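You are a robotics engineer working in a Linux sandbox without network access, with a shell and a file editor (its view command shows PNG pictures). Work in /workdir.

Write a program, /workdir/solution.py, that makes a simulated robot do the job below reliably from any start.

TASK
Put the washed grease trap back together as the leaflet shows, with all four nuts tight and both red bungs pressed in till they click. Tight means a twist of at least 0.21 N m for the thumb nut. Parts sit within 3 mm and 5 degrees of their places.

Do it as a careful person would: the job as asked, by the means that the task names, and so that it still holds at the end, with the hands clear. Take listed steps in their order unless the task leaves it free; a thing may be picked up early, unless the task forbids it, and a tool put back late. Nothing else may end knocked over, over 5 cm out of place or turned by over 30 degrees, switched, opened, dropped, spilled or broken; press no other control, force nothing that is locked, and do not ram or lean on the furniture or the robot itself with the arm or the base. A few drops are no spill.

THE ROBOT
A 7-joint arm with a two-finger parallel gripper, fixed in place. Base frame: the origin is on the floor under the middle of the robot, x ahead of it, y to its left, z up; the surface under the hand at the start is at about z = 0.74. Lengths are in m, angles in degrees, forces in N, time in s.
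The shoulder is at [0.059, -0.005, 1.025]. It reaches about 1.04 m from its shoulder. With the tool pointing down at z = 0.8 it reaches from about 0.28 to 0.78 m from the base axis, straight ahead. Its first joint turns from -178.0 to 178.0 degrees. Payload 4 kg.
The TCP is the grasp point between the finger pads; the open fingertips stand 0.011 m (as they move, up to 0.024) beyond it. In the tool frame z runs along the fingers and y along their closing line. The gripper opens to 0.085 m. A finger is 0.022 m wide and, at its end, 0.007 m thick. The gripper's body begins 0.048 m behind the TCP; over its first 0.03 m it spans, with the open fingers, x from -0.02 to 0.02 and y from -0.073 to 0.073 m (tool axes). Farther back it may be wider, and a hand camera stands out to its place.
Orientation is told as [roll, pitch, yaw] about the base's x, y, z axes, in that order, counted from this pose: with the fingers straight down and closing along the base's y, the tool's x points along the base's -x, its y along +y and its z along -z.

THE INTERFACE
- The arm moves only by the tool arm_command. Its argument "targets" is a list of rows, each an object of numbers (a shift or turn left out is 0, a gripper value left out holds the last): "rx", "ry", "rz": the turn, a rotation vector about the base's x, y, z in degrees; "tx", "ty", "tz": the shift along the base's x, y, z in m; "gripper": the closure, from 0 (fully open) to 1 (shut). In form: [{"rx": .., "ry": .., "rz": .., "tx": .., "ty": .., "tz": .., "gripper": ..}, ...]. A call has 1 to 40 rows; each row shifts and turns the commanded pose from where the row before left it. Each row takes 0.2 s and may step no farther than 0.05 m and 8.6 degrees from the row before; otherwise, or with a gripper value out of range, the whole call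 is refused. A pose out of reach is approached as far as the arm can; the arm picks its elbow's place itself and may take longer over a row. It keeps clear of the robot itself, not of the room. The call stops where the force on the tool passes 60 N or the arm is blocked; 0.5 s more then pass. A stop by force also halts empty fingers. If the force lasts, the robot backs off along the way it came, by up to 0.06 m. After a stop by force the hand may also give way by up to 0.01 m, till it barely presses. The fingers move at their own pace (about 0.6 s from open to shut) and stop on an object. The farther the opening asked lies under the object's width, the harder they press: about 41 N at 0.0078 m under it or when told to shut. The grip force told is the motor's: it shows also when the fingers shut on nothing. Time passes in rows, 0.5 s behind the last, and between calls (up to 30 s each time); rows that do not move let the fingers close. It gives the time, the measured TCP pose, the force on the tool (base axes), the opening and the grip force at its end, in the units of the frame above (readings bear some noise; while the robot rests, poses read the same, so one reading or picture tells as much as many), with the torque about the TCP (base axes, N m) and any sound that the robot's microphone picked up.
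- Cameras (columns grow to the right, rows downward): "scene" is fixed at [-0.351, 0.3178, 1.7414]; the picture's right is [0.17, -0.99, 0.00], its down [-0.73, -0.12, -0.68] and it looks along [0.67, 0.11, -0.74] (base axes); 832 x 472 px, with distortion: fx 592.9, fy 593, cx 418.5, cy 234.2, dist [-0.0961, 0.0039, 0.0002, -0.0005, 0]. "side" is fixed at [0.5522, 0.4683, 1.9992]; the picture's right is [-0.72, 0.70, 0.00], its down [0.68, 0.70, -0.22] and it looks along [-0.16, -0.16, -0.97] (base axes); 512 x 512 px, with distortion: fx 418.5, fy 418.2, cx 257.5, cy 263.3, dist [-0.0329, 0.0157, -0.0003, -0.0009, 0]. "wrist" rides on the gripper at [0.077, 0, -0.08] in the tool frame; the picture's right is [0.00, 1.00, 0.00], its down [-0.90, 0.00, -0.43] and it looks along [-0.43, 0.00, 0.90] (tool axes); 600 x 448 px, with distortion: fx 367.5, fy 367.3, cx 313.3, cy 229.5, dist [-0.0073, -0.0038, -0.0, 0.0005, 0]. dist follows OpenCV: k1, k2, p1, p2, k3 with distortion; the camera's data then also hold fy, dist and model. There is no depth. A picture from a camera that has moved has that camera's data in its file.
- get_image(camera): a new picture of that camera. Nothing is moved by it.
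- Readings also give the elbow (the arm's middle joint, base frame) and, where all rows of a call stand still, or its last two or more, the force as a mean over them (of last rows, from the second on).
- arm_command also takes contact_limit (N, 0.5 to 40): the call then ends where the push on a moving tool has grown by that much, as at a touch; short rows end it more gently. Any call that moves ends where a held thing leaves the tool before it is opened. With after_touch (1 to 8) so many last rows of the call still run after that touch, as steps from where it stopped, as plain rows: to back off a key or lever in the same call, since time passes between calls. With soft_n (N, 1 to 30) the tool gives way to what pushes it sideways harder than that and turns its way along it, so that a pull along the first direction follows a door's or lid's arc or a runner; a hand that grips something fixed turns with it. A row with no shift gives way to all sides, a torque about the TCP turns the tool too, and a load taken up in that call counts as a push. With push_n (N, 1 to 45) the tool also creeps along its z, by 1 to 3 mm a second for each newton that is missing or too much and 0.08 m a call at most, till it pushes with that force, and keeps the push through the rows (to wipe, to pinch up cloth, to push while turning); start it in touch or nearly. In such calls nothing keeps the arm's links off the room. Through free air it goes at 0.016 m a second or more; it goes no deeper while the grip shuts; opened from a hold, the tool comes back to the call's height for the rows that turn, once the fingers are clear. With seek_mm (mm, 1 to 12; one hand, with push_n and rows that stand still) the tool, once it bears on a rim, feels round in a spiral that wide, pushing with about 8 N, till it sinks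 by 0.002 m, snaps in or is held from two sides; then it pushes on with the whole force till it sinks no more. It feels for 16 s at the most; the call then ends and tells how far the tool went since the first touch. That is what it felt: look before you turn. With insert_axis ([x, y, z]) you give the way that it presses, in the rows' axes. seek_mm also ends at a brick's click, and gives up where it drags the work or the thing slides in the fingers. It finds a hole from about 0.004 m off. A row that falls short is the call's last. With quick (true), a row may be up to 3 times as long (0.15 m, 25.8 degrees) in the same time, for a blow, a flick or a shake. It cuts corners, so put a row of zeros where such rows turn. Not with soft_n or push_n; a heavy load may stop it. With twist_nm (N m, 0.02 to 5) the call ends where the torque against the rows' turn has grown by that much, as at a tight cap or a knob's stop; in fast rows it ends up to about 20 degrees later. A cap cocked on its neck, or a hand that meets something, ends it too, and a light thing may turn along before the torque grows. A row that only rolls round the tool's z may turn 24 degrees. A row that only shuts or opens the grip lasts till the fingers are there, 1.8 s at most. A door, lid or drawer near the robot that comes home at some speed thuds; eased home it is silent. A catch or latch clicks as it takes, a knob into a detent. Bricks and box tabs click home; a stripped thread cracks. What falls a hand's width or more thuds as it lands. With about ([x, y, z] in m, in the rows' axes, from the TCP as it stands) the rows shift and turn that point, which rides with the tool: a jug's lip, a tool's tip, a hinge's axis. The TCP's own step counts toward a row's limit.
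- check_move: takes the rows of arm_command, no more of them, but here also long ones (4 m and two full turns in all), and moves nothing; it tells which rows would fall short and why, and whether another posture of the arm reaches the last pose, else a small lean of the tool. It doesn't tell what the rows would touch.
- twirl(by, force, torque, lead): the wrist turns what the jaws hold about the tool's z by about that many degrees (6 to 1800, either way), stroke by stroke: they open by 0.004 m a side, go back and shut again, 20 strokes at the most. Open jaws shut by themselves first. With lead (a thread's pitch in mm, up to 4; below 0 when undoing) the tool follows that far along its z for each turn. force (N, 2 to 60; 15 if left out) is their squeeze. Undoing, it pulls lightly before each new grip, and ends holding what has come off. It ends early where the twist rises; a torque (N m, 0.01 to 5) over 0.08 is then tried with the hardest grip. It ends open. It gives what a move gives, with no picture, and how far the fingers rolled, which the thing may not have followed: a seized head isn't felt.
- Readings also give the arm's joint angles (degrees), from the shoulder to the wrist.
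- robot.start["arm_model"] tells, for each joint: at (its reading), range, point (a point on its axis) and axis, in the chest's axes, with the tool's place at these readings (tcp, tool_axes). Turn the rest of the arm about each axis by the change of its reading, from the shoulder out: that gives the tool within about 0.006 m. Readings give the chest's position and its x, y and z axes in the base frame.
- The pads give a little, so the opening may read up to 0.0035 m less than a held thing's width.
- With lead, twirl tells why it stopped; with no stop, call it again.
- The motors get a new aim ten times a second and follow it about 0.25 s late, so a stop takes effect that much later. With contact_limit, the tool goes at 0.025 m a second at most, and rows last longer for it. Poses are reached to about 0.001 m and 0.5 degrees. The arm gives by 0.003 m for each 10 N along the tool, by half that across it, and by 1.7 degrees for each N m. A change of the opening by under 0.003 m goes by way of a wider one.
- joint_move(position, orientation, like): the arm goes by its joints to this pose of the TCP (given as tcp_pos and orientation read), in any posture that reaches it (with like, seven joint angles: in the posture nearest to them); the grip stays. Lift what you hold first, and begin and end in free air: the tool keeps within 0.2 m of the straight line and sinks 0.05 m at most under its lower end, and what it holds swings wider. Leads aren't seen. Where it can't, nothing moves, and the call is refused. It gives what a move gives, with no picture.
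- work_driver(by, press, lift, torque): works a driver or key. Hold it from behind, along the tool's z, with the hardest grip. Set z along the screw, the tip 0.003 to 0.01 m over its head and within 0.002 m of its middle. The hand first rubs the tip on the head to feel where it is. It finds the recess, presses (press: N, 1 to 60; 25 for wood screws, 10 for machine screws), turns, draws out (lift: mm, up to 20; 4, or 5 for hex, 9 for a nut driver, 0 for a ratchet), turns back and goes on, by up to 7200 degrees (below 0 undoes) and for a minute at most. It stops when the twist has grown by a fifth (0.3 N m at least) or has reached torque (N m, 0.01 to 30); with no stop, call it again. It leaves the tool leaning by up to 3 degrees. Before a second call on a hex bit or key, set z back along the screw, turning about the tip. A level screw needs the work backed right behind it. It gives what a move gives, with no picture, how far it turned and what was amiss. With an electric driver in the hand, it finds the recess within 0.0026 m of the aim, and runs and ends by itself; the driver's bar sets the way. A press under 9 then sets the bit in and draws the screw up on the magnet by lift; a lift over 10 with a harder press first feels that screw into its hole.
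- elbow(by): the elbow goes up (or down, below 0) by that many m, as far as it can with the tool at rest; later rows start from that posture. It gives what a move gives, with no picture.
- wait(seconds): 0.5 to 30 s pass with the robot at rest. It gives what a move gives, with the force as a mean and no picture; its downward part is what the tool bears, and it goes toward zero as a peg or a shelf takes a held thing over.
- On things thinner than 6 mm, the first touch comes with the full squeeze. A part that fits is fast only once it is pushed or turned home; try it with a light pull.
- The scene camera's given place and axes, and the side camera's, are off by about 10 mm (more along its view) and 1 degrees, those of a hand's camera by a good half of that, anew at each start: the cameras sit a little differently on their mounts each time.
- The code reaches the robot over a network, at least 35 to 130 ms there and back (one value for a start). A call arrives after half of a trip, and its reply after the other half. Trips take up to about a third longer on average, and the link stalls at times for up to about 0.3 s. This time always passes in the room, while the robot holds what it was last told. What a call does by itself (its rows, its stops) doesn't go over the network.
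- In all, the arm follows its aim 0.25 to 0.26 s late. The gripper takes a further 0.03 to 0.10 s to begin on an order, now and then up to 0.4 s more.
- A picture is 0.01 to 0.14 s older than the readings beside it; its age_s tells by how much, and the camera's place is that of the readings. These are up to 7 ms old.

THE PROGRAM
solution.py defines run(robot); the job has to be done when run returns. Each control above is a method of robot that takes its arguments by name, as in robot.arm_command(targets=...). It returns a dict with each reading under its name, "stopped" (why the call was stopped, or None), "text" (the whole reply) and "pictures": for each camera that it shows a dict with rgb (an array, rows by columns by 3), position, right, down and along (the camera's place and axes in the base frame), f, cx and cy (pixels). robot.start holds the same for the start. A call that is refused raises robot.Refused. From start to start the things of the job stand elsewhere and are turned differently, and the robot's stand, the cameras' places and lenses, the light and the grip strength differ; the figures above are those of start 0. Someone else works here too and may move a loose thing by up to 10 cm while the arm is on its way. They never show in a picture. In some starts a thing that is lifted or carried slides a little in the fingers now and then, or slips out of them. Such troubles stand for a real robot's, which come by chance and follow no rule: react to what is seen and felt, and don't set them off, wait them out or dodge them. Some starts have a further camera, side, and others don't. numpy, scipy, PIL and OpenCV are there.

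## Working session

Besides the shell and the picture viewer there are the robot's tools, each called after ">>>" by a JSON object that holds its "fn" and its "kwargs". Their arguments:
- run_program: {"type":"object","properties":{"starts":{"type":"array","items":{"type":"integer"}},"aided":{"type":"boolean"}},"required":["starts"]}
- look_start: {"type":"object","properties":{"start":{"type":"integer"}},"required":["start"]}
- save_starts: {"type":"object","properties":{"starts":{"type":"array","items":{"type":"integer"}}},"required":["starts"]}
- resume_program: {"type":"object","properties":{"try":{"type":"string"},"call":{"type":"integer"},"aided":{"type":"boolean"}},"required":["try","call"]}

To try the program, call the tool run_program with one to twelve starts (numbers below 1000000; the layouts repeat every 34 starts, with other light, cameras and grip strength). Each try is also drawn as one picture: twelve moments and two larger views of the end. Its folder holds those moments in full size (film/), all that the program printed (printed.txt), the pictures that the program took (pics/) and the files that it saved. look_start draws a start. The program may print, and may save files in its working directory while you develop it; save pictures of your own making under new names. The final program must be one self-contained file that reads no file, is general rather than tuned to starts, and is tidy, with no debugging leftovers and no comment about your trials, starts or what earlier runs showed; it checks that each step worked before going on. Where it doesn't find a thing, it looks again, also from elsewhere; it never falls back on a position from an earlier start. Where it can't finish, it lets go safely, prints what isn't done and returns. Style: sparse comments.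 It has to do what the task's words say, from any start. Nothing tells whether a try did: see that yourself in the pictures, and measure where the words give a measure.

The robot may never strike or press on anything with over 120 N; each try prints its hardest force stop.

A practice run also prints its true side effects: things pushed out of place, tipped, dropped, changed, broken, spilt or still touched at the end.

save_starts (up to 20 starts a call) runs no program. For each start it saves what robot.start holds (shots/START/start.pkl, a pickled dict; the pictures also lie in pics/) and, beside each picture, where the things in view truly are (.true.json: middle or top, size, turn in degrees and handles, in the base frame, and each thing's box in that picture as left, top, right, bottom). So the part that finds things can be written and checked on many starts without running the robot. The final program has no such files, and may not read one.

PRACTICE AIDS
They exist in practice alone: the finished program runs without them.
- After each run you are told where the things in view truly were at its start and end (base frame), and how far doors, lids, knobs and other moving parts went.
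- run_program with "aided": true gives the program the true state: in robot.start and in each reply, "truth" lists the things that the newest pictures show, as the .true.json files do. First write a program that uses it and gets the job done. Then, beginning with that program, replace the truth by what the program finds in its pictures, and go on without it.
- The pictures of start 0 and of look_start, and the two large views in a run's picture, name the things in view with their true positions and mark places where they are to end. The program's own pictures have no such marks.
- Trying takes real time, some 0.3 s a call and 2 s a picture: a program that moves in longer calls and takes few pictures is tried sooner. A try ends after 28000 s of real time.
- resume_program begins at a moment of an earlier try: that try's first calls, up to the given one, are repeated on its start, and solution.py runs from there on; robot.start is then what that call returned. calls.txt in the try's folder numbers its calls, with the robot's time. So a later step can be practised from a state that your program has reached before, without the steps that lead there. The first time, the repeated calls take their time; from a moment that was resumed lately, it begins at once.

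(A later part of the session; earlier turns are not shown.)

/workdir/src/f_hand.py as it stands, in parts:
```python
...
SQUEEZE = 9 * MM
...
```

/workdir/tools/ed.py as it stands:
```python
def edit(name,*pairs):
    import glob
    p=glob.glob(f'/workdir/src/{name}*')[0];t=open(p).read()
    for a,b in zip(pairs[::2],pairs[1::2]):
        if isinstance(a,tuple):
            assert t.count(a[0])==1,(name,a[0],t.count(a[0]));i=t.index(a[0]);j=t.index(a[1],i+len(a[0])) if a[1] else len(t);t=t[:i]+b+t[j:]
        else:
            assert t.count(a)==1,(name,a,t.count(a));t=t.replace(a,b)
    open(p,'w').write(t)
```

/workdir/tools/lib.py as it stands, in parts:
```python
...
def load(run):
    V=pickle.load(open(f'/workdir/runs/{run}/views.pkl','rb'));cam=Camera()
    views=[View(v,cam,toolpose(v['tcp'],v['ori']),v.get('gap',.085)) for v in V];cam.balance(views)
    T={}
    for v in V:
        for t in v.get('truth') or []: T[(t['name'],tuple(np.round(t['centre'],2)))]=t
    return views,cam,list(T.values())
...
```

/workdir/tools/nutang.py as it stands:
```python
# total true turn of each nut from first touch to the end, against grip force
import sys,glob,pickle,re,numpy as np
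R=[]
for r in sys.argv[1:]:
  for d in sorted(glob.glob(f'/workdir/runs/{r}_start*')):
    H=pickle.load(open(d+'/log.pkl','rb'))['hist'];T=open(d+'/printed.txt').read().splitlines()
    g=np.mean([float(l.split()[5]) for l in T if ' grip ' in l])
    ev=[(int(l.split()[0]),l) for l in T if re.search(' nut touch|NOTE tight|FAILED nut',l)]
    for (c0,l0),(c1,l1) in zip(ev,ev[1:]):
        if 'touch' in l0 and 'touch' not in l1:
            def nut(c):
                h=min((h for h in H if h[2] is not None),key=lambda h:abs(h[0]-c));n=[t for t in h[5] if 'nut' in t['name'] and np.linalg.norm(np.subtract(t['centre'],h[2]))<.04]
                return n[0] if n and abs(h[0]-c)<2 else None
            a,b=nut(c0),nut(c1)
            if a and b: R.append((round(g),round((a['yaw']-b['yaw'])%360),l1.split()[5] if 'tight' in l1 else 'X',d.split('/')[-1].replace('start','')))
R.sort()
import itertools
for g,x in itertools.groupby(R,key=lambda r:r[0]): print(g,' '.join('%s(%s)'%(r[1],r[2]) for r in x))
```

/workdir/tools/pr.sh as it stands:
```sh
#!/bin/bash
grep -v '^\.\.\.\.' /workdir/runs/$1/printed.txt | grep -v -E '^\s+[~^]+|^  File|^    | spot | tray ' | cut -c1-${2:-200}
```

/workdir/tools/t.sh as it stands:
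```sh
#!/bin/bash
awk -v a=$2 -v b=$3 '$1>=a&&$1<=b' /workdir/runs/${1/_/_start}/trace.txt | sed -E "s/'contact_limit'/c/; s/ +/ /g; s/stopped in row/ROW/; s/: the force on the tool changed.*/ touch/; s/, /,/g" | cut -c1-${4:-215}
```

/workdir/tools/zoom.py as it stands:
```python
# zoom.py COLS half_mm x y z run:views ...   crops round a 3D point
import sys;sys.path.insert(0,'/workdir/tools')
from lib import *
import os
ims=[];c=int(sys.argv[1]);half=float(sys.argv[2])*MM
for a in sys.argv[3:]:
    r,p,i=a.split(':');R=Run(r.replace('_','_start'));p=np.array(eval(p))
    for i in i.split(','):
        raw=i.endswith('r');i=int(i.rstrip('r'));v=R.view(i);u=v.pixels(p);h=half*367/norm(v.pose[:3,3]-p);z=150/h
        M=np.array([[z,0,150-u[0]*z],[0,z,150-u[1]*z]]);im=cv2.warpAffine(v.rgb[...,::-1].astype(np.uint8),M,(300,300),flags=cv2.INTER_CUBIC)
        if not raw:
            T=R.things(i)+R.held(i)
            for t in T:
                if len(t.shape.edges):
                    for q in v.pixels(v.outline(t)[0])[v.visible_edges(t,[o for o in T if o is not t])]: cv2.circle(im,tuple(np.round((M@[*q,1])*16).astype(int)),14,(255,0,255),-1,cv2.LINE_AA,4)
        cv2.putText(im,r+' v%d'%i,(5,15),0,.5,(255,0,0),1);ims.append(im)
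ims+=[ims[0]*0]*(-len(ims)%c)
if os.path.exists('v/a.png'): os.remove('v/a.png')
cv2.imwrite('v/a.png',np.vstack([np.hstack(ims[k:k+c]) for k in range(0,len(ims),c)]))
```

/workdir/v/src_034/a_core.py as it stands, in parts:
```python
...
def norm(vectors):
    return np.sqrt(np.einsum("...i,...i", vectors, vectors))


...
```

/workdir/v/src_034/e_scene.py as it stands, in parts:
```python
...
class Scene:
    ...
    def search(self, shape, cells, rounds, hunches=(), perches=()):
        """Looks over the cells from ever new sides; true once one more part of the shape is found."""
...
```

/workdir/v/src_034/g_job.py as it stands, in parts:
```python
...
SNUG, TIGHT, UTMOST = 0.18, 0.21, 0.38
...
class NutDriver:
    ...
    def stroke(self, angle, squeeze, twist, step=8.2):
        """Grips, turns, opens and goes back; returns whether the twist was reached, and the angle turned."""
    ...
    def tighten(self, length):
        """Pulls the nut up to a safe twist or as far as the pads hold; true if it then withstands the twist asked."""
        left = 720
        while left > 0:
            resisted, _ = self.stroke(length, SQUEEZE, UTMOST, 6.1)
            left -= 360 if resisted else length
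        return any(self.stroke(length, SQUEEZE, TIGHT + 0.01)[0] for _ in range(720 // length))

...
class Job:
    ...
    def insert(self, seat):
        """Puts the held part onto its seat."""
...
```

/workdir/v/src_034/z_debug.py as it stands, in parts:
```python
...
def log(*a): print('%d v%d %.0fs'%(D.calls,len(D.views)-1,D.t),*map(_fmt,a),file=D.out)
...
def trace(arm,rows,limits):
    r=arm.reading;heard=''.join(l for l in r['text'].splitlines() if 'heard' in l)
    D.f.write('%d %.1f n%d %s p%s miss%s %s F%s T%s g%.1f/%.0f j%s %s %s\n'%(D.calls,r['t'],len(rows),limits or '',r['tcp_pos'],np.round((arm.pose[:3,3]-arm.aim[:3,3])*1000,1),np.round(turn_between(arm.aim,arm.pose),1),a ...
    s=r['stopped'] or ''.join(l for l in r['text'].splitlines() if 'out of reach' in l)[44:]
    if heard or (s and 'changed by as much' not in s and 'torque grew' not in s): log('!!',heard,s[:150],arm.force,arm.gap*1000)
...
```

```bash
cd /workdir && export OMP_NUM_THREADS=1 OPENBLAS_NUM_THREADS=1; python3 tools/nutang.py 034 | cut -c1-160; for d in runs/034_*; do echo -n "$(basename $d) snaps $(grep -c 'heard: snap' $d/trace.txt) tight $(grep -c 'NOTE tight' $d/printed.txt) other: "; grep -o 'heard: [a-z, ]*' $d/trace.txt | grep -v snap | tr '\n' ' '; echo; done; grep "CHECK cartridge" runs/034_start61/printed.txt; bash tools/pr.sh 034_start54 | awk '$1>=483 && $1<=645' | grep -v -E "stroke|centre" | cut -c1-140; bash tools/pr.sh 034_start73 | awk '$1>=955' | cut -c1-140
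```

```text
17 170(0.000) 171(0.1) 175(0.000)
19 171(0.000) 175(0.000) 176(0.1)
20 174(0.000) 177(0.000) 177(0.1) 178(0.000) 178(0.000) 180(0.000)
23 176(0.000) 178(0.1) 179(0.000)
25 176(0.1) 177(0.000) 177(0.1) 178(0.000) 179(0.000) 179(0.000)
28 172(0.1) 183(0.1) 183(0.1)
31 175(0.000) 176(0.1) 177(0.1)
32 170(0.000) 174(0.000) 174(0.1) 177(0.000) 179(0.000) 181(0.000)
35 173(0.000) 175(0.000) 177(0.000)
034_start52 snaps 2 tight 4 other: 
034_start53 snaps 2 tight 4 other: 
034_start54 snaps 2 tight 4 other: 
034_start55 snaps 2 tight 4 other: 
034_start56 snaps 2 tight 4 other: 
034_start57 snaps 2 tight 4 other: 
034_start58 snaps 2 tight 4 other: 
034_start59 snaps 2 tight 4 other: 
034_start60 snaps 2 tight 4 other: 
034_start61 snaps 2 tight 4 other: 
034_start62 snaps 2 tight 4 other: 
034_start73 snaps 2 tight 4 other: 
108 v27 208s CHECK cartridge [0.836 -0.404 -0.050] 0.000 0.759 <err 0.6 0.6 0.3 t0>
483 v113 1098s track [0.165 0.655] 0.762 0.685 0.565
483 v113 1098s CHECK nut [0.472 0.319 -0.274] 0.000 0.772 <err 0.3 0.1 0.4 t0>
483 v113 1098s ===== nut
483 v113 1098s NOTE chosen DRAG 25.8 [-22 0.000 0.000] [0.359 0.266 0.752] 0.000
490 v113 1142s find again nut
494 v115 1149s likeliest nut 2 0.84 [0.36 0.266 0.752] 0.000 <err 0.0 -0.1 0.9 t0>
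494 v115 1149s examine [0.36 0.266 0.752]
497 v116 1154s likeliest nut 2 0.845 [0.36 0.266 0.752] 2.24 <err -0.2 -0.2 0.9 t0>
497 v116 1154s NOTE chosen DRAG 29.6 [-22 0.000 0.000] [0.36 0.266 0.752] 2.24
507 v116 1201s find again nut
511 v118 1206s likeliest nut 2 0.87 [0.362 0.265 0.751] 0.000 <err 0.5 0.3 -0.3 t0>
511 v118 1206s examine [0.362 0.265 0.751]
513 v119 1209s likeliest nut 2 0.885 [0.362 0.265 0.752] 3.22 <err 1.0 0.4 1.2 t0>
513 v119 1209s chosen 32.9 tilt 16 [-10.2 0.000 27.5] 45.5 [0.638 0.34 0.748] 0.000
515 v120 1244s refine nut [-0.419 -0.467 -0.562] 0.000 0.704 <far>
517 v121 1246s refine nut [0.136 -0.066 0.000] 0.000 0.649 <far>
519 v122 1249s refine nut [-0.071 -0.124 0.000] 0.000 0.622 <far>
521 v123 1250s grip 26.8 17.6 39 <far>
525 v124 1257s in hand [-0.002 -0.010 0.007] 0.311 0.819 0.819 <far>
525 v124 1257s track [-0.172 -0.045] 0.354 0.549 0.52
525 v124 1257s mark [-0.178 -1.31 0.000] 0.624
528 v124 1263s nut touch [0.137 -0.453 6.52] 150 <far>
531 v124 1270s pull [-0.38 4.3 -3] 0.100 <far>
591 v125 1488s NOTE tight 0.000 1950
593 v126 1490s track [-0.146 0.023] 0.275 0.763 0.75
593 v126 1490s CHECK nut [0.588 -0.488 -0.477] 0.000 0.794 <far>
593 v126 1490s ===== nut
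593 v126 1490s NOTE chosen DRAG 30.6 [-22 0.000 0.000] [0.362 0.265 0.752] 3.22
600 v126 1534s find again nut
604 v128 1539s likeliest nut 2 0.831 [0.362 0.265 0.752] 3.22 <err 1.1 0.7 1.1 t0>
604 v128 1539s examine [0.362 0.265 0.752]
604 v128 1539s likeliest nut 2 0.834 [0.362 0.265 0.752] 3.33 <err 1.1 0.7 1.0 t0>
604 v128 1539s NOTE chosen DRAG 28.9 [-22 0.000 0.000] [0.362 0.265 0.752] 3.33
610 v128 1581s find again nut
614 v130 1587s likeliest nut 2 0.869 [0.363 0.264 0.751] 0.000 <err 0.6 0.0 -0.4 t0>
614 v130 1587s examine [0.363 0.264 0.751]
616 v131 1589s likeliest nut 2 0.887 [0.363 0.264 0.752] 4.91 <err 1.1 0.2 0.6 t0>
616 v131 1589s NOTE chosen DRAG 30.6 [-22 0.000 0.000] [0.363 0.264 0.752] 4.91
622 v131 1631s find again nut
627 v133 1638s likeliest nut 2 0.875 [0.362 0.264 0.752] 4.91 <err 1.2 0.3 1.1 t0>
627 v133 1638s examine [0.362 0.264 0.752]
629 v134 1640s likeliest nut 2 0.886 [0.362 0.265 0.752] 5.28 <err 1.3 0.7 0.6 t0>
629 v134 1640s chosen 40.2 tilt 5 [-6 0.000 32.6] 45.5 [0.362 0.265 0.752] 5.28
631 v135 1678s refine nut [-0.862 -0.727 0.261] 0.653 0.832 <err 0.9 0.3 0.9 t0>
633 v136 1680s refine nut [0.106 0.096 -0.083] 0.653 0.811 <err 1.0 0.4 0.8 t0>
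635 v137 1683s refine nut [-0.028 0.067 0.000] 0.653 0.767 <err 1.0 0.5 0.8 t0>
638 v138 1686s grip 27.3 18.2 40 <err 0.3 0.3 -0.2 t0>
643 v139 1700s in hand [-0.016 -0.208 -0.030] 0.189 0.749 0.749 <err 1.2 0.4 0.5 t1>
643 v139 1700s track [0.281 1.07] 1.35 0.619 0.455
643 v139 1700s mark [0.405 -1.06 0.000] 0.576
955 v141 1712s NOTE tight 0.000 1.83e+03
957 v142 1714s track [0.093 -0.255] 0.584 0.722 0.682
957 v142 1714s CHECK nut [-0.123 -1.19 -0.223] 0.000 0.829 <err -0.3 -0.6 0.5 t0>
957 v142 1714s ===== bung
957 v142 1714s chosen 3.91 tilt 8 [-2.04 0.000 33.2] 49.3 [0.461 0.248 0.755] 0.000
959 v143 1724s refine bung [1.63 1.84 -0.112] 0.000 0.012 <?>
960 v143 1726s find again bung
965 v145 1732s NOTE gone bung [0.401 0.29 0.744] 0.204
965 v145 1732s likeliest bung 2 0.799 [0.446 0.241 0.755] 0.000 <?>
965 v145 1732s examine [0.446 0.241 0.755]
965 v145 1732s likeliest bung 2 0.796 [0.446 0.241 0.755] 0.000 <?>
965 v145 1732s chosen 3.7 tilt 0 [0.000 0.000 34.4] 49.3 [0.446 0.241 0.755] 0.000
967 v146 1739s refine bung [0.295 0.21 0.205] 0.000 0.664 <?>
969 v147 1741s refine bung [-0.118 -0.184 0.000] 0.000 0.638 <?>
971 v148 1743s refine bung [0.076 -0.040 0.000] 0.000 0.605 <?>
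974 v149 1745s grip 31.8 35.2 33 <?>
978 v150 1753s in hand [-0.015 -0.151 0.002] 0.13 0.741 0.741 <?>
978 v150 1753s track [0.526 -0.496] 0.791 0.697 0.588
978 v150 1753s mark [0.689 -0.51 0.000] 0.622
982 v150 1759s seated 5 [-0.5 0.6 -0.6] <?>
993 v150 1774s !! heard: snap  [1.1 -0.2 11] 0.2
993 v150 1774s pressed heard: snap [-0.001 0.348 -2.22] [1.1 -0.2 11]
996 v151 1776s track [0.414 -0.57] 1.1 0.672 0.62
996 v151 1776s CHECK bung [-0.325 0.185 -0.573] 0.000 0.8 <?>
996 v151 1776s ===== bung
1000 v153 1790s likeliest bung 2 0.000
1004 v155 1800s likeliest bung 4 0.692 [0.385 0.29 0.755] 0.000 <?>
1004 v155 1800s examine [0.385 0.29 0.755]
1008 v157 1805s likeliest bung 2 0.837 [0.385 0.29 0.754] 0.000 <?>
1008 v157 1805s chosen 4.01 tilt -8 [2 0.000 35.7] 49.3 [0.385 0.29 0.754] 0.000
1010 v158 1812s refine bung [-0.112 0.095 0.581] 0.000 0.681 <?>
1012 v159 1814s refine bung [-0.019 0.141 0.000] 0.000 0.644 <?>
1014 v160 1816s refine bung [0.007 0.023 0.000] 0.000 0.667 <?>
1017 v161 1818s grip 31.7 33.1 36 <?>
1021 v162 1825s in hand [0.004 0.044 -0.025] 0.094 0.769 0.769 <?>
1021 v162 1825s track [0.391 -0.085] 1.08 0.713 0.683
1021 v162 1825s mark [0.009 -0.054 0.000] 0.589
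1024 v162 1830s seated 4.3 [0.6 1.6 -1.7] <?>
1037 v162 1847s !! heard: snap  [0.3 -0.6 11.5] 0.000
1037 v162 1847s pressed heard: snap [-0.332 -0.271 -2.32] [0.3 -0.6 11.5]
1040 v163 1850s track [0.036 0.040] 0.401 0.69 0.68
1040 v163 1850s CHECK bung [-0.271 -0.132 -0.557] 0.000 0.771 <?>
The grease trap is back together.
1041 v163 1851s END left 0 real 2.96e+03 cpu 244
```

```bash
cd /workdir && cat tools/nutang.py
```

```text
# total true turn of each nut from first touch to the end, against grip force
import sys,glob,pickle,re,numpy as np
R=[]
for r in sys.argv[1:]:
  for d in sorted(glob.glob(f'/workdir/runs/{r}_start*')):
    H=pickle.load(open(d+'/log.pkl','rb'))['hist'];T=open(d+'/printed.txt').read().splitlines()
    g=np.mean([float(l.split()[5]) for l in T if ' grip ' in l])
    ev=[(int(l.split()[0]),l) for l in T if re.search(' nut touch|NOTE tight|FAILED nut',l)]
    for (c0,l0),(c1,l1) in zip(ev,ev[1:]):
        if 'touch' in l0 and 'touch' not in l1:
            def nut(c):
                h=min((h for h in H if h[2] is not None),key=lambda h:abs(h[0]-c));n=[t for t in h[5] if 'nut' in t['name'] and np.linalg.norm(np.subtract(t['centre'],h[2]))<.04]
                return n[0] if n and abs(h[0]-c)<2 else None
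            a,b=nut(c0),nut(c1)
            if a and b: R.append((round(g),round((a['yaw']-b['yaw'])%360),l1.split()[5] if 'tight' in l1 else 'X',d.split('/')[-1].replace('start','')))
R.sort()
import itertools
for g,x in itertools.groupby(R,key=lambda r:r[0]): print(g,' '.join('%s(%s)'%(r[1],r[2]) for r in x))
```

```bash
cd /workdir && sed -i "s/l1.split()\[5\] if 'tight' in l1 else 'X',/d.split('start')[-1]+':%d'%c1,/" tools/nutang.py && python3 tools/nutang.py 034 029 | cut -c1-260
```

```text
17 170(58:916) 171(58:779) 175(58:1004)
18 175(41:412) 176(41:1034) 176(41:951)
19 171(54:481) 175(54:398) 176(43:528) 176(43:610) 176(43:786) 176(54:708)
20 173(49:514) 174(60:632) 177(49:432) 177(60:546) 177(62:375) 178(49:603) 178(60:960) 178(62:544) 180(62:638)
23 176(52:600) 178(52:427) 179(52:865)
25 176(61:515) 177(55:375) 177(61:687) 178(61:426) 179(55:568) 179(55:644)
28 172(56:552) 183(56:472) 183(56:721)
29 173(44:512) 176(44:426) 183(44:674)
30 174(40:557) 177(40:472) 177(40:668)
31 175(46:776) 175(48:436) 175(59:496) 176(59:849) 177(46:408) 177(48:362) 177(59:384) 181(46:905)
32 170(53:714) 174(53:518) 174(57:497) 176(42:401) 176(42:479) 177(53:424) 179(42:575) 179(57:417) 181(57:626)
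35 173(73:747) 175(73:849) 177(73:955)
36 175(45:490) 177(45:659) 178(51:555) 179(45:415) 179(47:451) 180(51:385) 181(47:846) 182(47:614) 213(51:635)
38 176(50:513) 181(50:434) 181(50:596)
```

```bash
cd /workdir && cat > tools/nuthist.py <<'E'
import sys,pickle,numpy as np,re
d='/workdir/runs/'+sys.argv[1].replace('_','_start');c1=int(sys.argv[2])
H=pickle.load(open(d+'/log.pkl','rb'))['hist'];T=open(d+'/printed.txt').read().splitlines()
c0=max(int(l.split()[0]) for l in T if 'nut touch' in l and int(l.split()[0])<c1)
tr={int(l.split()[0]):l for l in open(d+'/trace.txt')}
def nut(c):
    h=min((h for h in H if h[2] is not None),key=lambda h:abs(h[0]-c));return [t for t in h[5] if 'nut' in t['name'] and np.linalg.norm(np.subtract(t['centre'],h[2]))<.04][0]
a=nut(c0)
for l in T:
    w=l.split()
    if w[0].isdigit() and c0<=int(w[0])<=c1 and (int(w[0])>c1-50 or int(w[0])<c0+5) and re.search('stroke|touch|pull',l):
        c=int(w[0]);print(round((a['yaw']-nut(c)['yaw'])%360),l[:80],re.search(r'T\[.*?\] g\S+',tr[c]).group())
E
python3 tools/nuthist.py 034_53 714; python3 tools/nuthist.py 034_58 916; python3 tools/nuthist.py 034_56 552
```

```text
0 653 v131 1211s nut touch [-0.102 -0.503 6.7] 150 <err 0.2 -0.3 0.4 t0> T[-0.02, 0.0, 0.03] g27.4/36
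150 656 v131 1218s pull [1.89 3.27 -4.08] 0.000 <err 0.1 -0.2 -0.3 t0> T[0.03, -0.05, 0.03] g27.4/35
30 665 v132 1238s stroke 0.14 240 False [-3.6 -2.4 -0.7] 28.2 6 <err 0.5 -0.3 0.7 t T[0.0, -0.03, -0.01] g28.2/17
270 672 v133 1256s stroke 0.14 240 False [-0.6 2.5 -0.3] 27.4 5.17 <err 1.0 -0.8 0.9 T[0.04, -0.01, -0.03] g27.4/16
150 676 v133 1272s stroke 0.14 240 False [-1.6 3.1 -0.2] 27.9 4.33 <err 1.0 -0.8 1.1 T[0.12, 0.0, -0.01] g27.9/17
30 680 v133 1287s stroke 0.14 240 False [0.000 2.8 0.3] 27.9 3.5 <err 1.0 -0.8 1.2  T[0.1, 0.0, 0.03] g27.9/17
270 684 v133 1303s stroke 0.14 240 False [-1.3 1.2 -0.9] 27.8 2.67 <err 1.0 -0.8 0.4 T[0.01, -0.02, 0.02] g27.8/18
151 688 v133 1318s stroke 0.14 240 False [-1.4 3.6 0.3] 28.2 1.83 <err 1.0 -0.8 0.6  T[0.06, 0.09, -0.02] g28.2/16
31 692 v133 1334s stroke 0.14 240 False [-1.8 2.2 0.3] 28 1 <err 1.0 -0.8 0.7 t0> T[0.04, -0.02, 0.01] g28.0/17
155 696 v133 1347s stroke 0.14 129 True [0.7 -0.2 0.2] 28.1 0.167 <err 1.0 -0.8 0.9  T[0.01, 0.0, -0.06] g28.1/17
171 700 v133 1354s stroke 0.18 11.2 True [1.4 0.9 0.5] 27.5 0.000 <err 1.0 -0.8 0.7  T[-0.03, 0.04, -0.17] g27.5/29
175 704 v133 1359s stroke 0.38 14.1 True [-0.6 0.3 -0.2] 27 0.000 <err 1.0 -0.8 0.7  T[-0.02, 0.04, -0.13] g27.0/28
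175 708 v133 1364s stroke 0.38 15.2 True [-2.5 0.000 0.1] 27.4 0.000 <err 1.0 -0.8 0 T[-0.03, -0.09, -0.19] g27.4/29
170 712 v133 1368s stroke 0.22 2.39 True [-0.4 -0.8 -0.7] 27.6 0.000 <err 1.0 -0.8 0 T[0.02, -0.09, -0.17] g27.6/30
0 796 v131 1715s nut touch [-0.094 0.381 7.52] 120 <err -0.3 0.5 1.8 t0> T[0.02, 0.06, 0.02] g27.4/19
120 799 v131 1721s pull [2.36 -1.6 -1.37] 0.000 <err 1.1 -0.5 1.3 t0> T[0.14, -0.11, 0.01] g27.4/19
241 868 v134 1869s stroke 0.14 120 False [3 -0.1 0.000] 27 2.04 <err 0.2 -0.0 2.3 t0 T[0.01, -0.07, 0.07] g27.0/8
1 872 v134 1880s stroke 0.14 120 False [2.9 1.4 0.4] 27.1 1.62 <err 0.2 -0.0 1.9 t T[0.03, -0.04, 0.03] g27.1/8
120 876 v134 1889s stroke 0.14 120 False [0.3 1.3 -0.3] 27.2 1.21 <err 0.2 -0.0 1.4  T[-0.02, 0.03, -0.05] g27.2/8
166 880 v134 1898s stroke 0.18 44.5 True [0.1 -0.1 0.000] 27.3 0.789 <err 0.2 -0.0 2 T[0.07, 0.07, -0.19] g27.3/19
167 884 v134 1909s stroke 0.38 120 False [-3.7 -2 0.8] 27.9 0.635 <err 0.2 -0.0 1.9  T[-0.01, 0.05, 0.02] g27.9/17
168 894 v135 1927s stroke 0.38 120 False [0.3 -0.1 2.1] 28.2 0.218 <err 0.3 0.0 1.4  T[-0.02, -0.02, 0.07] g28.2/18
169 898 v135 1938s stroke 0.38 120 False [0.000 -3.9 1.2] 28.1 0.000 <err 0.3 0.0 1. T[-0.1, 0.02, 0.09] g28.1/18
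169 902 v135 1950s stroke 0.38 120 False [0.8 -1.8 1.8] 28.1 0.000 <err 0.3 0.0 1.2  T[-0.08, -0.05, 0.08] g28.1/18
170 906 v135 1962s stroke 0.38 120 False [-0.6 -1.6 2.3] 28 0.000 <err 0.3 0.0 1.2 t T[-0.08, 0.01, 0.12] g28.0/17
170 910 v135 1974s stroke 0.38 120 False [-0.4 -1 0.4] 28.2 0.000 <err 0.3 0.0 1.2 t T[-0.03, 0.02, 0.12] g28.2/17
170 914 v135 1982s stroke 0.22 21.3 True [-0.4 -0.4 -0.5] 27 0.000 <err 0.3 0.0 1.2  T[0.03, 0.11, 0.07] g27.0/17
0 489 v106 914s nut touch [-0.105 0.458 6.9] 150 <err 0.3 0.3 1.0 t0> T[0.01, -0.04, -0.01] g27.4/32
150 492 v106 921s pull [2.45 0.86 -4.12] 0.000 <err 0.1 0.5 0.5 t0> T[0.05, -0.07, -0.05] g27.4/32
271 506 v107 958s stroke 0.14 240 False [0.6 2.7 -1.1] 27.4 5.57 <err 0.4 -0.0 1.6 t T[0.01, 0.0, 0.05] g27.4/13
151 510 v107 974s stroke 0.14 240 False [0.9 3.4 0.3] 27.2 4.73 <err 0.4 -0.0 1.8 t0 T[0.04, 0.0, -0.02] g27.2/12
31 514 v107 990s stroke 0.14 240 False [2.8 2.6 -0.8] 27.2 3.9 <err 0.4 -0.0 2.0 t0 T[0.07, -0.05, 0.01] g27.2/13
271 518 v107 1005s stroke 0.14 240 False [-2.7 2.1 -0.1] 26.7 3.07 <err 0.4 -0.0 1.1 T[-0.04, -0.01, 0.02] g26.7/12
151 522 v107 1021s stroke 0.14 240 False [0.6 4 -0.2] 27.2 2.23 <err 0.4 -0.0 1.3 t0 T[0.16, -0.03, 0.04] g27.2/13
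31 530 v108 1041s stroke 0.14 240 False [-0.3 -1.4 -0.7] 26.7 1.4 <err 0.5 0.1 1.5  T[-0.04, -0.04, 0.02] g26.7/13
156 534 v108 1054s stroke 0.14 126 True [0.4 -0.8 -0.2] 27.1 0.567 <err 0.5 0.1 1.6  T[-0.02, -0.02, -0.08] g27.1/13
161 538 v108 1061s stroke 0.18 9.96 True [-0.6 1 -0.4] 26.8 0.13 <err 0.5 0.1 1.2 t0 T[-0.01, 0.0, -0.11] g26.8/31
171 542 v108 1067s stroke 0.38 22.4 True [0.4 -0.1 0.000] 26.9 0.095 <err 0.5 0.1 1. T[0.0, -0.04, -0.13] g26.9/32
172 546 v108 1074s stroke 0.38 55.5 True [-0.4 0.9 0.000] 27.1 0.017 <err 0.5 0.1 1. T[-0.01, 0.0, -0.01] g27.1/26
172 550 v108 1079s stroke 0.22 1.64 True [0.2 0.2 -0.1] 27.6 0.000 <err 0.5 0.1 1.1  T[0.01, -0.03, -0.11] g27.6/27
```

```bash
cd /workdir && ls runs | grep -E "^0(09|10|19|23)_"; d=$(ls -d runs/023_* | head -1); tail -32 $d/solution.py | cut -c1-240; cat $d/printed.txt | cut -c1-200 | head -60
```

```text
009_start1
010_start1
019_start18
023_start20
import numpy as np
def run(robot):
    out=[]
    def yaw(r):
        return [t['yaw'] for t in r.get('truth') or [] if 'nut' in t['name'] and abs(t['centre'][0]-.366)<.02 and abs(t['centre'][1]-.363)<.02]
    def go(rows,**k): return robot.arm_command(targets=rows,**k)
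    def g(mm): return go([{'gripper':1-mm/85}])
    def rep(tag,r): print(tag,r['orientation'][2],yaw(r),r['torque'][2],r['grip_force'],(r['stopped'] or '')[:22],end=' | ')
    for rnd in range(2):
        rep('\nback',go([{'rz':5}]*4))
        for i in range(22):
            r=go([{'rz':-2.5}]);print(int(yaw(r)[0]),r['torque'][2],end='; ')
        g(38);go([{'rz':5}]*7);g(18.5)
    def stroke(tag,rows,gap=18.5,**k):
        a=g(gap)['orientation'][2];r=go(rows,**k);rep('\n'+tag,r);g(38);d=(a-r['orientation'][2]+10)%360-10;go([{'rz':d/20}]*20)
    g(38)
    stroke('plain',[{'rz':-6}]*10);stroke('plain',[{'rz':-6}]*10)
    stroke('shut',[{'rz':-6}]*10,0)
    stroke('fast',[{'rz':-15}]*6);stroke('fast',[{'rz':-23}]*5)
    r=robot.twirl(by=60,force=60,torque=.35);rep('\ntwirl',r);print(r['text'][:300])

back -24.9 [-129.0] 0.09 17.2  | -132 0.07; -134 0.12; -137 0.14; -139 0.14; -141 0.14; -144 0.21; -146 0.18; -148 0.21; -150 0.19; -151 0.26; -151 0.17; -152 0.13; -152 0.14; -152 0.12; -152 0.14; -1
back -25.0 [-132.0] -0.05 17.5  | -134 0.1; -136 0.13; -138 0.12; -140 0.15; -142 0.12; -144 0.16; -146 0.22; -147 0.18; -148 0.2; -148 0.2; -148 0.17; -148 0.14; -149 0.08; -149 0.1; -149 0.07; -149 
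plain -104.7 [-151.0] 0.01 17.6  | 
plain -104.8 [-151.0] 0.02 21.0  | 
shut -104.7 [-151.0] -0.06 21.7  | 
fast -134.9 [-152.0] -0.01 17.3  | 
fast -160.0 [-152.0] -0.04 18.4  | 
twirl -104.5 [-153.0] -0.04 0.1  | t: 786.6
tcp_pos: [0.3652, 0.3627, 0.8947]
orientation: [-0.2, -0.1, -104.5]
wrist_force: [0.1, 0.5, 1.0]
mean force: [0.12, -0.02, -1.09]
torque: [0.02, -0.02, -0.04]
finger_gap: 0.0409
grip_force: 0.1
joint angles: [64.4, 32.1, 22.6, 94.5, -14.3, 56.5, 38.5]
elbow: [0.1638, 0.2011, 1.3795]
chest p
```

```bash
cd /workdir && bash tools/t.sh 034_53 703 714 260 | sed -E 's/ miss.* F\[/ F[/; s/j\[.*\]//'; cat > /tmp/n2.py <<'E'
import sys,glob,pickle,re,numpy as np
# backward turns of nuts between consecutive calls, with the kind of call
for r in sys.argv[1:]:
  for d in sorted(glob.glob(f'/workdir/runs/{r}_start*')):
    H=[h for h in pickle.load(open(d+'/log.pkl','rb'))['hist'] if h[2] is not None]
    tr={int(l.split()[0]):l for l in open(d+'/trace.txt')};last=None;out=[];tw=None
    for h in H:
        n=[t for t in h[5] if 'nut' in t['name'] and np.linalg.norm(np.subtract(t['centre'],h[2]))<.04 and t['centre'][2]>.87]
        l=tr.get(h[0],'');m=re.search(r"twist_nm': ([\d.]+)",l);tw=m.group(1) if m else tw
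        if n and last is not None:
            dy=(last-n[0]['yaw']+100)%360-100
            if dy<-1.5 and tw not in ('0.14','0.25'): out.append('%d:%s%s:%d'%(h[0],'S' if m else 'g' if ' n1 ' in l and h[4]<.03 else 'o' if ' n1 ' in l else 'b',tw,dy))
        last=n[0]['yaw'] if n else None
    print(d[-11:],*out)
E
python3 /tmp/n2.py 034 029
```

```text
703 1357.4 n1 p[0.5126,0.3364,0.8939] F[-0.73 -0.6 0.31] T[0.0,-0.01,-0.05] g27.7/30  
704 1359.0 n40 {'twist_nm': 0.38} p[0.5123,0.3366,0.8936] F[-0.6 0.3 -0.2] T[-0.02,0.04,-0.13] g27.0/28  ROW 3: the torque grew by the amount asked; the commanded pose is now the m
705 1359.9 n1 p[0.5124,0.3366,0.8936] F[-0.1 -0.22 -0.03] T[-0.03,-0.01,0.02] g37.8/0  
706 1361.3 n4 p[0.5136,0.3359,0.8938] F[ 0.09 -0.21 -0.18] T[-0.03,0.01,0.0] g37.8/0  
707 1362.3 n1 p[0.5132,0.3356,0.894] F[-0.89 -0.76 0.49] T[0.03,-0.04,-0.03] g28.1/31  
708 1363.8 n40 {'twist_nm': 0.38} p[0.5128,0.3354,0.8935] F[-2.5 0. 0.1] T[-0.03,-0.09,-0.19] g27.4/29  ROW 4: the torque grew by the amount asked; the commanded pose is now the measured one
709 1365.2 n1 p[0.5128,0.3354,0.8936] F[-0.29 0.02 -0.11] T[-0.01,0.01,0.01] g37.8/0  
710 1366.6 n4 p[0.5133,0.3364,0.894] F[-0.12 -0.04 0.28] T[0.01,-0.01,-0.01] g37.8/0  
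711 1367.6 n1 p[0.5127,0.336,0.8942] F[-1.08 -0.68 0.38] T[0.04,-0.08,0.02] g28.1/31  
712 1368.5 n30 {'twist_nm': 0.22} p[0.513,0.3356,0.8936] F[-0.4 -0.8 -0.7] T[0.02,-0.09,-0.17] g27.6/30  ROW 2: the torque grew by the amount asked; the commanded pose is now the measured one
713 1369.4 n1 p[0.5131,0.3363,0.894] F[-0.5 -0.26 -0.23] T[0.02,0.02,0.02] g38.4/0  
714 1370.6 n3 p[0.513,0.3363,0.8938] F[-0.16 -0.14 -0.03] T[0.01,0.01,-0.02] g38.4/0  
034_start52
034_start53 712:S0.22:-5
034_start54 642:b0.22:-44
034_start55
034_start56
034_start57
034_start58 795:b0.22:-8 932:b0.22:-2 937:b0.22:-2
034_start59 325:bNone:-3 510:b0.22:-15
034_start60
034_start61
034_start62 564:b0.22:-6
034_start73
029_start40
029_start41
029_start42 465:S0.18:-2
029_start43 709:b0.22:-44
029_start44
029_start45 435:b0.22:-2 476:S0.18:-5 601:b0.22:-15
029_start46 335:bNone:-4 426:b0.22:-3
029_start47
029_start48
029_start49 360:bNone:-5
029_start50
029_start51 316:bNone:-2 379:S0.38:-4 383:S0.22:-6
```

```bash
cd /workdir && bash tools/t.sh 034_54 484 490 200;  bash tools/t.sh 034_54 498 507 200; python3 tools/zoom.py 3 45 034_54:.36,.266,.75:114,115,135 
```

```text
484 1132.6 n20 p[0.3565,0.2645,0.816] miss[-0.3 -0.7 0.4] [ 0. 0.2 -0. ] F[-0.01 0.24 -0.35] T[-0.05,0.01,0.0] g0.0/18 j[ -1 35 -35 127 -10 12 73] 
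485 1134.7 n3 {c: 4} p[0.3569,0.2647,0.7898] miss[ 0.1 -0.5 0.2] [ 0. 0.2 -0. ] F[ 0.21 -0.19 -0.21] T[0.02,-0.03,0.01] g0.0/18 j[ 1 40 -33 128 -9 7 73] 
486 1135.9 n3 {c: 4} p[0.3571,0.2649,0.789] miss[ 0.3 -0.3 -0.6] [ 0. 0.2 -0. ] F[ 0.15 0.06 -0.14] T[-0.01,-0.02,-0.02] g0.0/18 j[ 1 40 -33 128 -9 7 73] 
487 1137.1 n2 {c: 2.5} p[0.3574,0.2644,0.7851] miss[ 0.6 -0.8 5.5] [ 0. 0.2 -0. ] F[-0.1 0.8 1.2] T[0.0,-0.01,0.04] g0.0/18 j[ 1 40 -33 128 -9 6 73] ROW 2 touch
488 1138.4 n3 {'push_n': 4} p[0.3577,0.2648,0.785] miss[ 0.8 -0.3 -0.1] [ 0. 0.2 -0. ] F[-0.54 -1.04 2.4 ] T[-0.01,0.04,0.0] g0.0/18 j[ 1 40 -33 128 -9 6 73] 
489 1140.6 n8 {'push_n': 4} p[0.3347,0.2657,0.7828] miss[-1. 0.9 -2.2] [-0. -0. 0.1] F[-0.2 -0.1 -0.2] T[0.02,0.0,0.01] g0.0/17 j[ 2 40 -34 132 -9 2 72] 
490 1142.5 n6 p[0.3347,0.2654,0.8429] miss[-0.2 -0.3 0.1] [ 0. 0. -0.1] F[ 0.07 -0.19 0.07] T[-0.02,-0.02,-0.02] g0.0/18 j[ -2 30 -38 129 -11 14 70] 
498 1187.0 n9 p[0.3567,0.2649,0.8164] miss[-0.4 -0.2 0.4] [-0.2 0.3 0.1] F[ 0.1 0.26 -0.55] T[0.02,-0.04,-0.02] g0.2/18 j[ 14 31 -15 127 -50 18 111] 
499 1189.1 n3 {c: 4} p[0.3563,0.2657,0.7903] miss[-0.8 0.6 0.3] [-0.2 0.3 0.1] F[0.11 0.02 0. ] T[0.03,0.0,0.02] g0.2/18 j[ 10 36 -21 128 -53 12 116] 
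500 1190.4 n3 {c: 4} p[0.3574,0.2655,0.7898] miss[ 0.3 0.4 -0.2] [ 0.2 -0.1 0.1] F[0.08 0.08 0.06] T[0.01,-0.02,-0.03] g0.2/18 j[ 8 37 -22 128 -54 10 117] 
501 1191.6 n3 {c: 4} p[0.3569,0.2644,0.7896] miss[-0.2 -0.7 -0.4] [ 0.2 -0.1 0.1] F[-0.19 0.14 -0.17] T[-0.02,0.02,0.02] g0.2/18 j[ 8 37 -23 128 -54 10 117] 
502 1192.9 n3 {c: 4} p[0.3576,0.2655,0.7895] miss[ 0.5 0.4 -0.5] [ 0.2 -0.1 0.1] F[-0.05 -0.07 -0.06] T[-0.02,0.03,-0.02] g0.2/18 j[ 10 36 -20 128 -58 12 121] 
503 1194.1 n3 {c: 4} p[0.3572,0.2651,0.7908] miss[ 0.1 -0. 0.8] [-0.2 0.1 0. ] F[-0.2 -0.2 -0.06] T[0.0,-0.01,0.0] g0.2/18 j[ 11 36 -19 128 -57 13 120] 
504 1195.3 n2 {c: 2.5} p[0.3572,0.265,0.7851] miss[ 0.1 -0.1 5.1] [-0.3 0.2 -0. ] F[-0.4 -0.3 0.2] T[-0.03,0.03,-0.01] g0.2/18 j[ 10 37 -20 128 -57 11 120] ROW 2 touch
505 1196.6 n3 {'push_n': 4} p[0.3573,0.2655,0.7851] miss[ 0.2 0.4 -0. ] [-0.3 0.1 0. ] F[-0.45 -1.22 4.06] T[0.0,-0.01,-0.03] g0.2/18 j[ 10 37 -20 128 -57 11 120] 
506 1198.8 n8 {'push_n': 4} p[0.3348,0.2666,0.7829] miss[-0.5 1.1 -2.2] [0. 0.1 0. ] F[ 0. -0.3 1.2] T[-0.01,0.0,-0.02] g0.2/18 j[ 6 38 -28 132 -60 4 122] 
507 1200.7 n6 p[0.3345,0.2659,0.8427] miss[-0.5 -0.7 -0.2] [ 0.1 -0.1 -0. ] F[-0.14 -0.32 0.21] T[0.01,0.05,0.0] g0.2/18 j[ 18 25 -12 130 -49 22 108] 
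```

View /workdir/v/a.png

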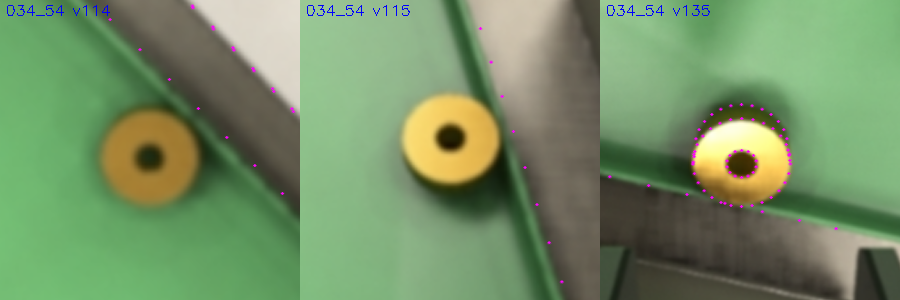

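```bash
cd /workdir && cat > /tmp/e1.py <<'E'
import sys;sys.path.insert(0,'/workdir/tools')
from ed import edit
edit('g_', ('    def tighten(self', '    def run_down'), '''    def tighten(self, length):
        """Tries the twist asked, then goes on to a safe twist or as far as the pads hold; true if it withstood."""
        left, withstood = 1440 if self.grip_force < WEAK_GRIP else 720, False
        while left > 0:
            resisted, _ = self.stroke(length, SQUEEZE, UTMOST if withstood else TIGHT + 0.01, 6.1)
            left -= 360 * withstood if resisted else length
            withstood |= resisted
        return withstood

''', 'SNUG, TIGHT, UTMOST = 0.18, 0.21, 0.38\n', 'SNUG, TIGHT, UTMOST = 0.18, 0.21, 0.44\nWEAK_GRIP = 22\n',
'self.place = self.stance = None', 'self.place = self.stance = self.grip_force = None',
'''        begin, left = arm.aim, max''', '''        self.grip_force = arm.reading["grip_force"]
        begin, left = arm.aim, max''',
'log("NOTE tight", self.arm.reading["grip_force"], total)','log("NOTE tight", self.grip_force, total)')
E
python3 /tmp/e1.py; for d in runs/0{17,20,21,24,29,34}_start*; do awk -v d=$(basename $d) '/=====/{p=$5" "$6} / grip /{g=$1} /slipped out|SLIPPED/{print d,p,"call",$1,"grip call",g}' $d/printed.txt | head -4; done
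```

```text
017_start0 nut  call 508 grip call 507
017_start13 lid  call 193 grip call 192
017_start18 nut  call 1165 grip call 1161
020_start7 bell  call 103 grip call 100
020_start7 black baffle call 210 grip call 209
020_start7 basket  call 255 grip call 252
020_start9 collar  call 784 grip call 781
021_start33 collar  call 295 grip call 293
021_start33 collar  call 411 grip call 408
024_start70 nut  call 437 grip call 435
024_start71 orange baffle call 144 grip call 142
024_start71 bung  call 700 grip call 697
024_start72 bell  call 91 grip call 88
029_start44 bell  call 90 grip call 88
029_start44 nut  call 317 grip call 316
029_start48 nut  call 534 grip call 532
029_start48 nut  call 570 grip call 565
034_start60 cartridge  call 65 grip call 59
```

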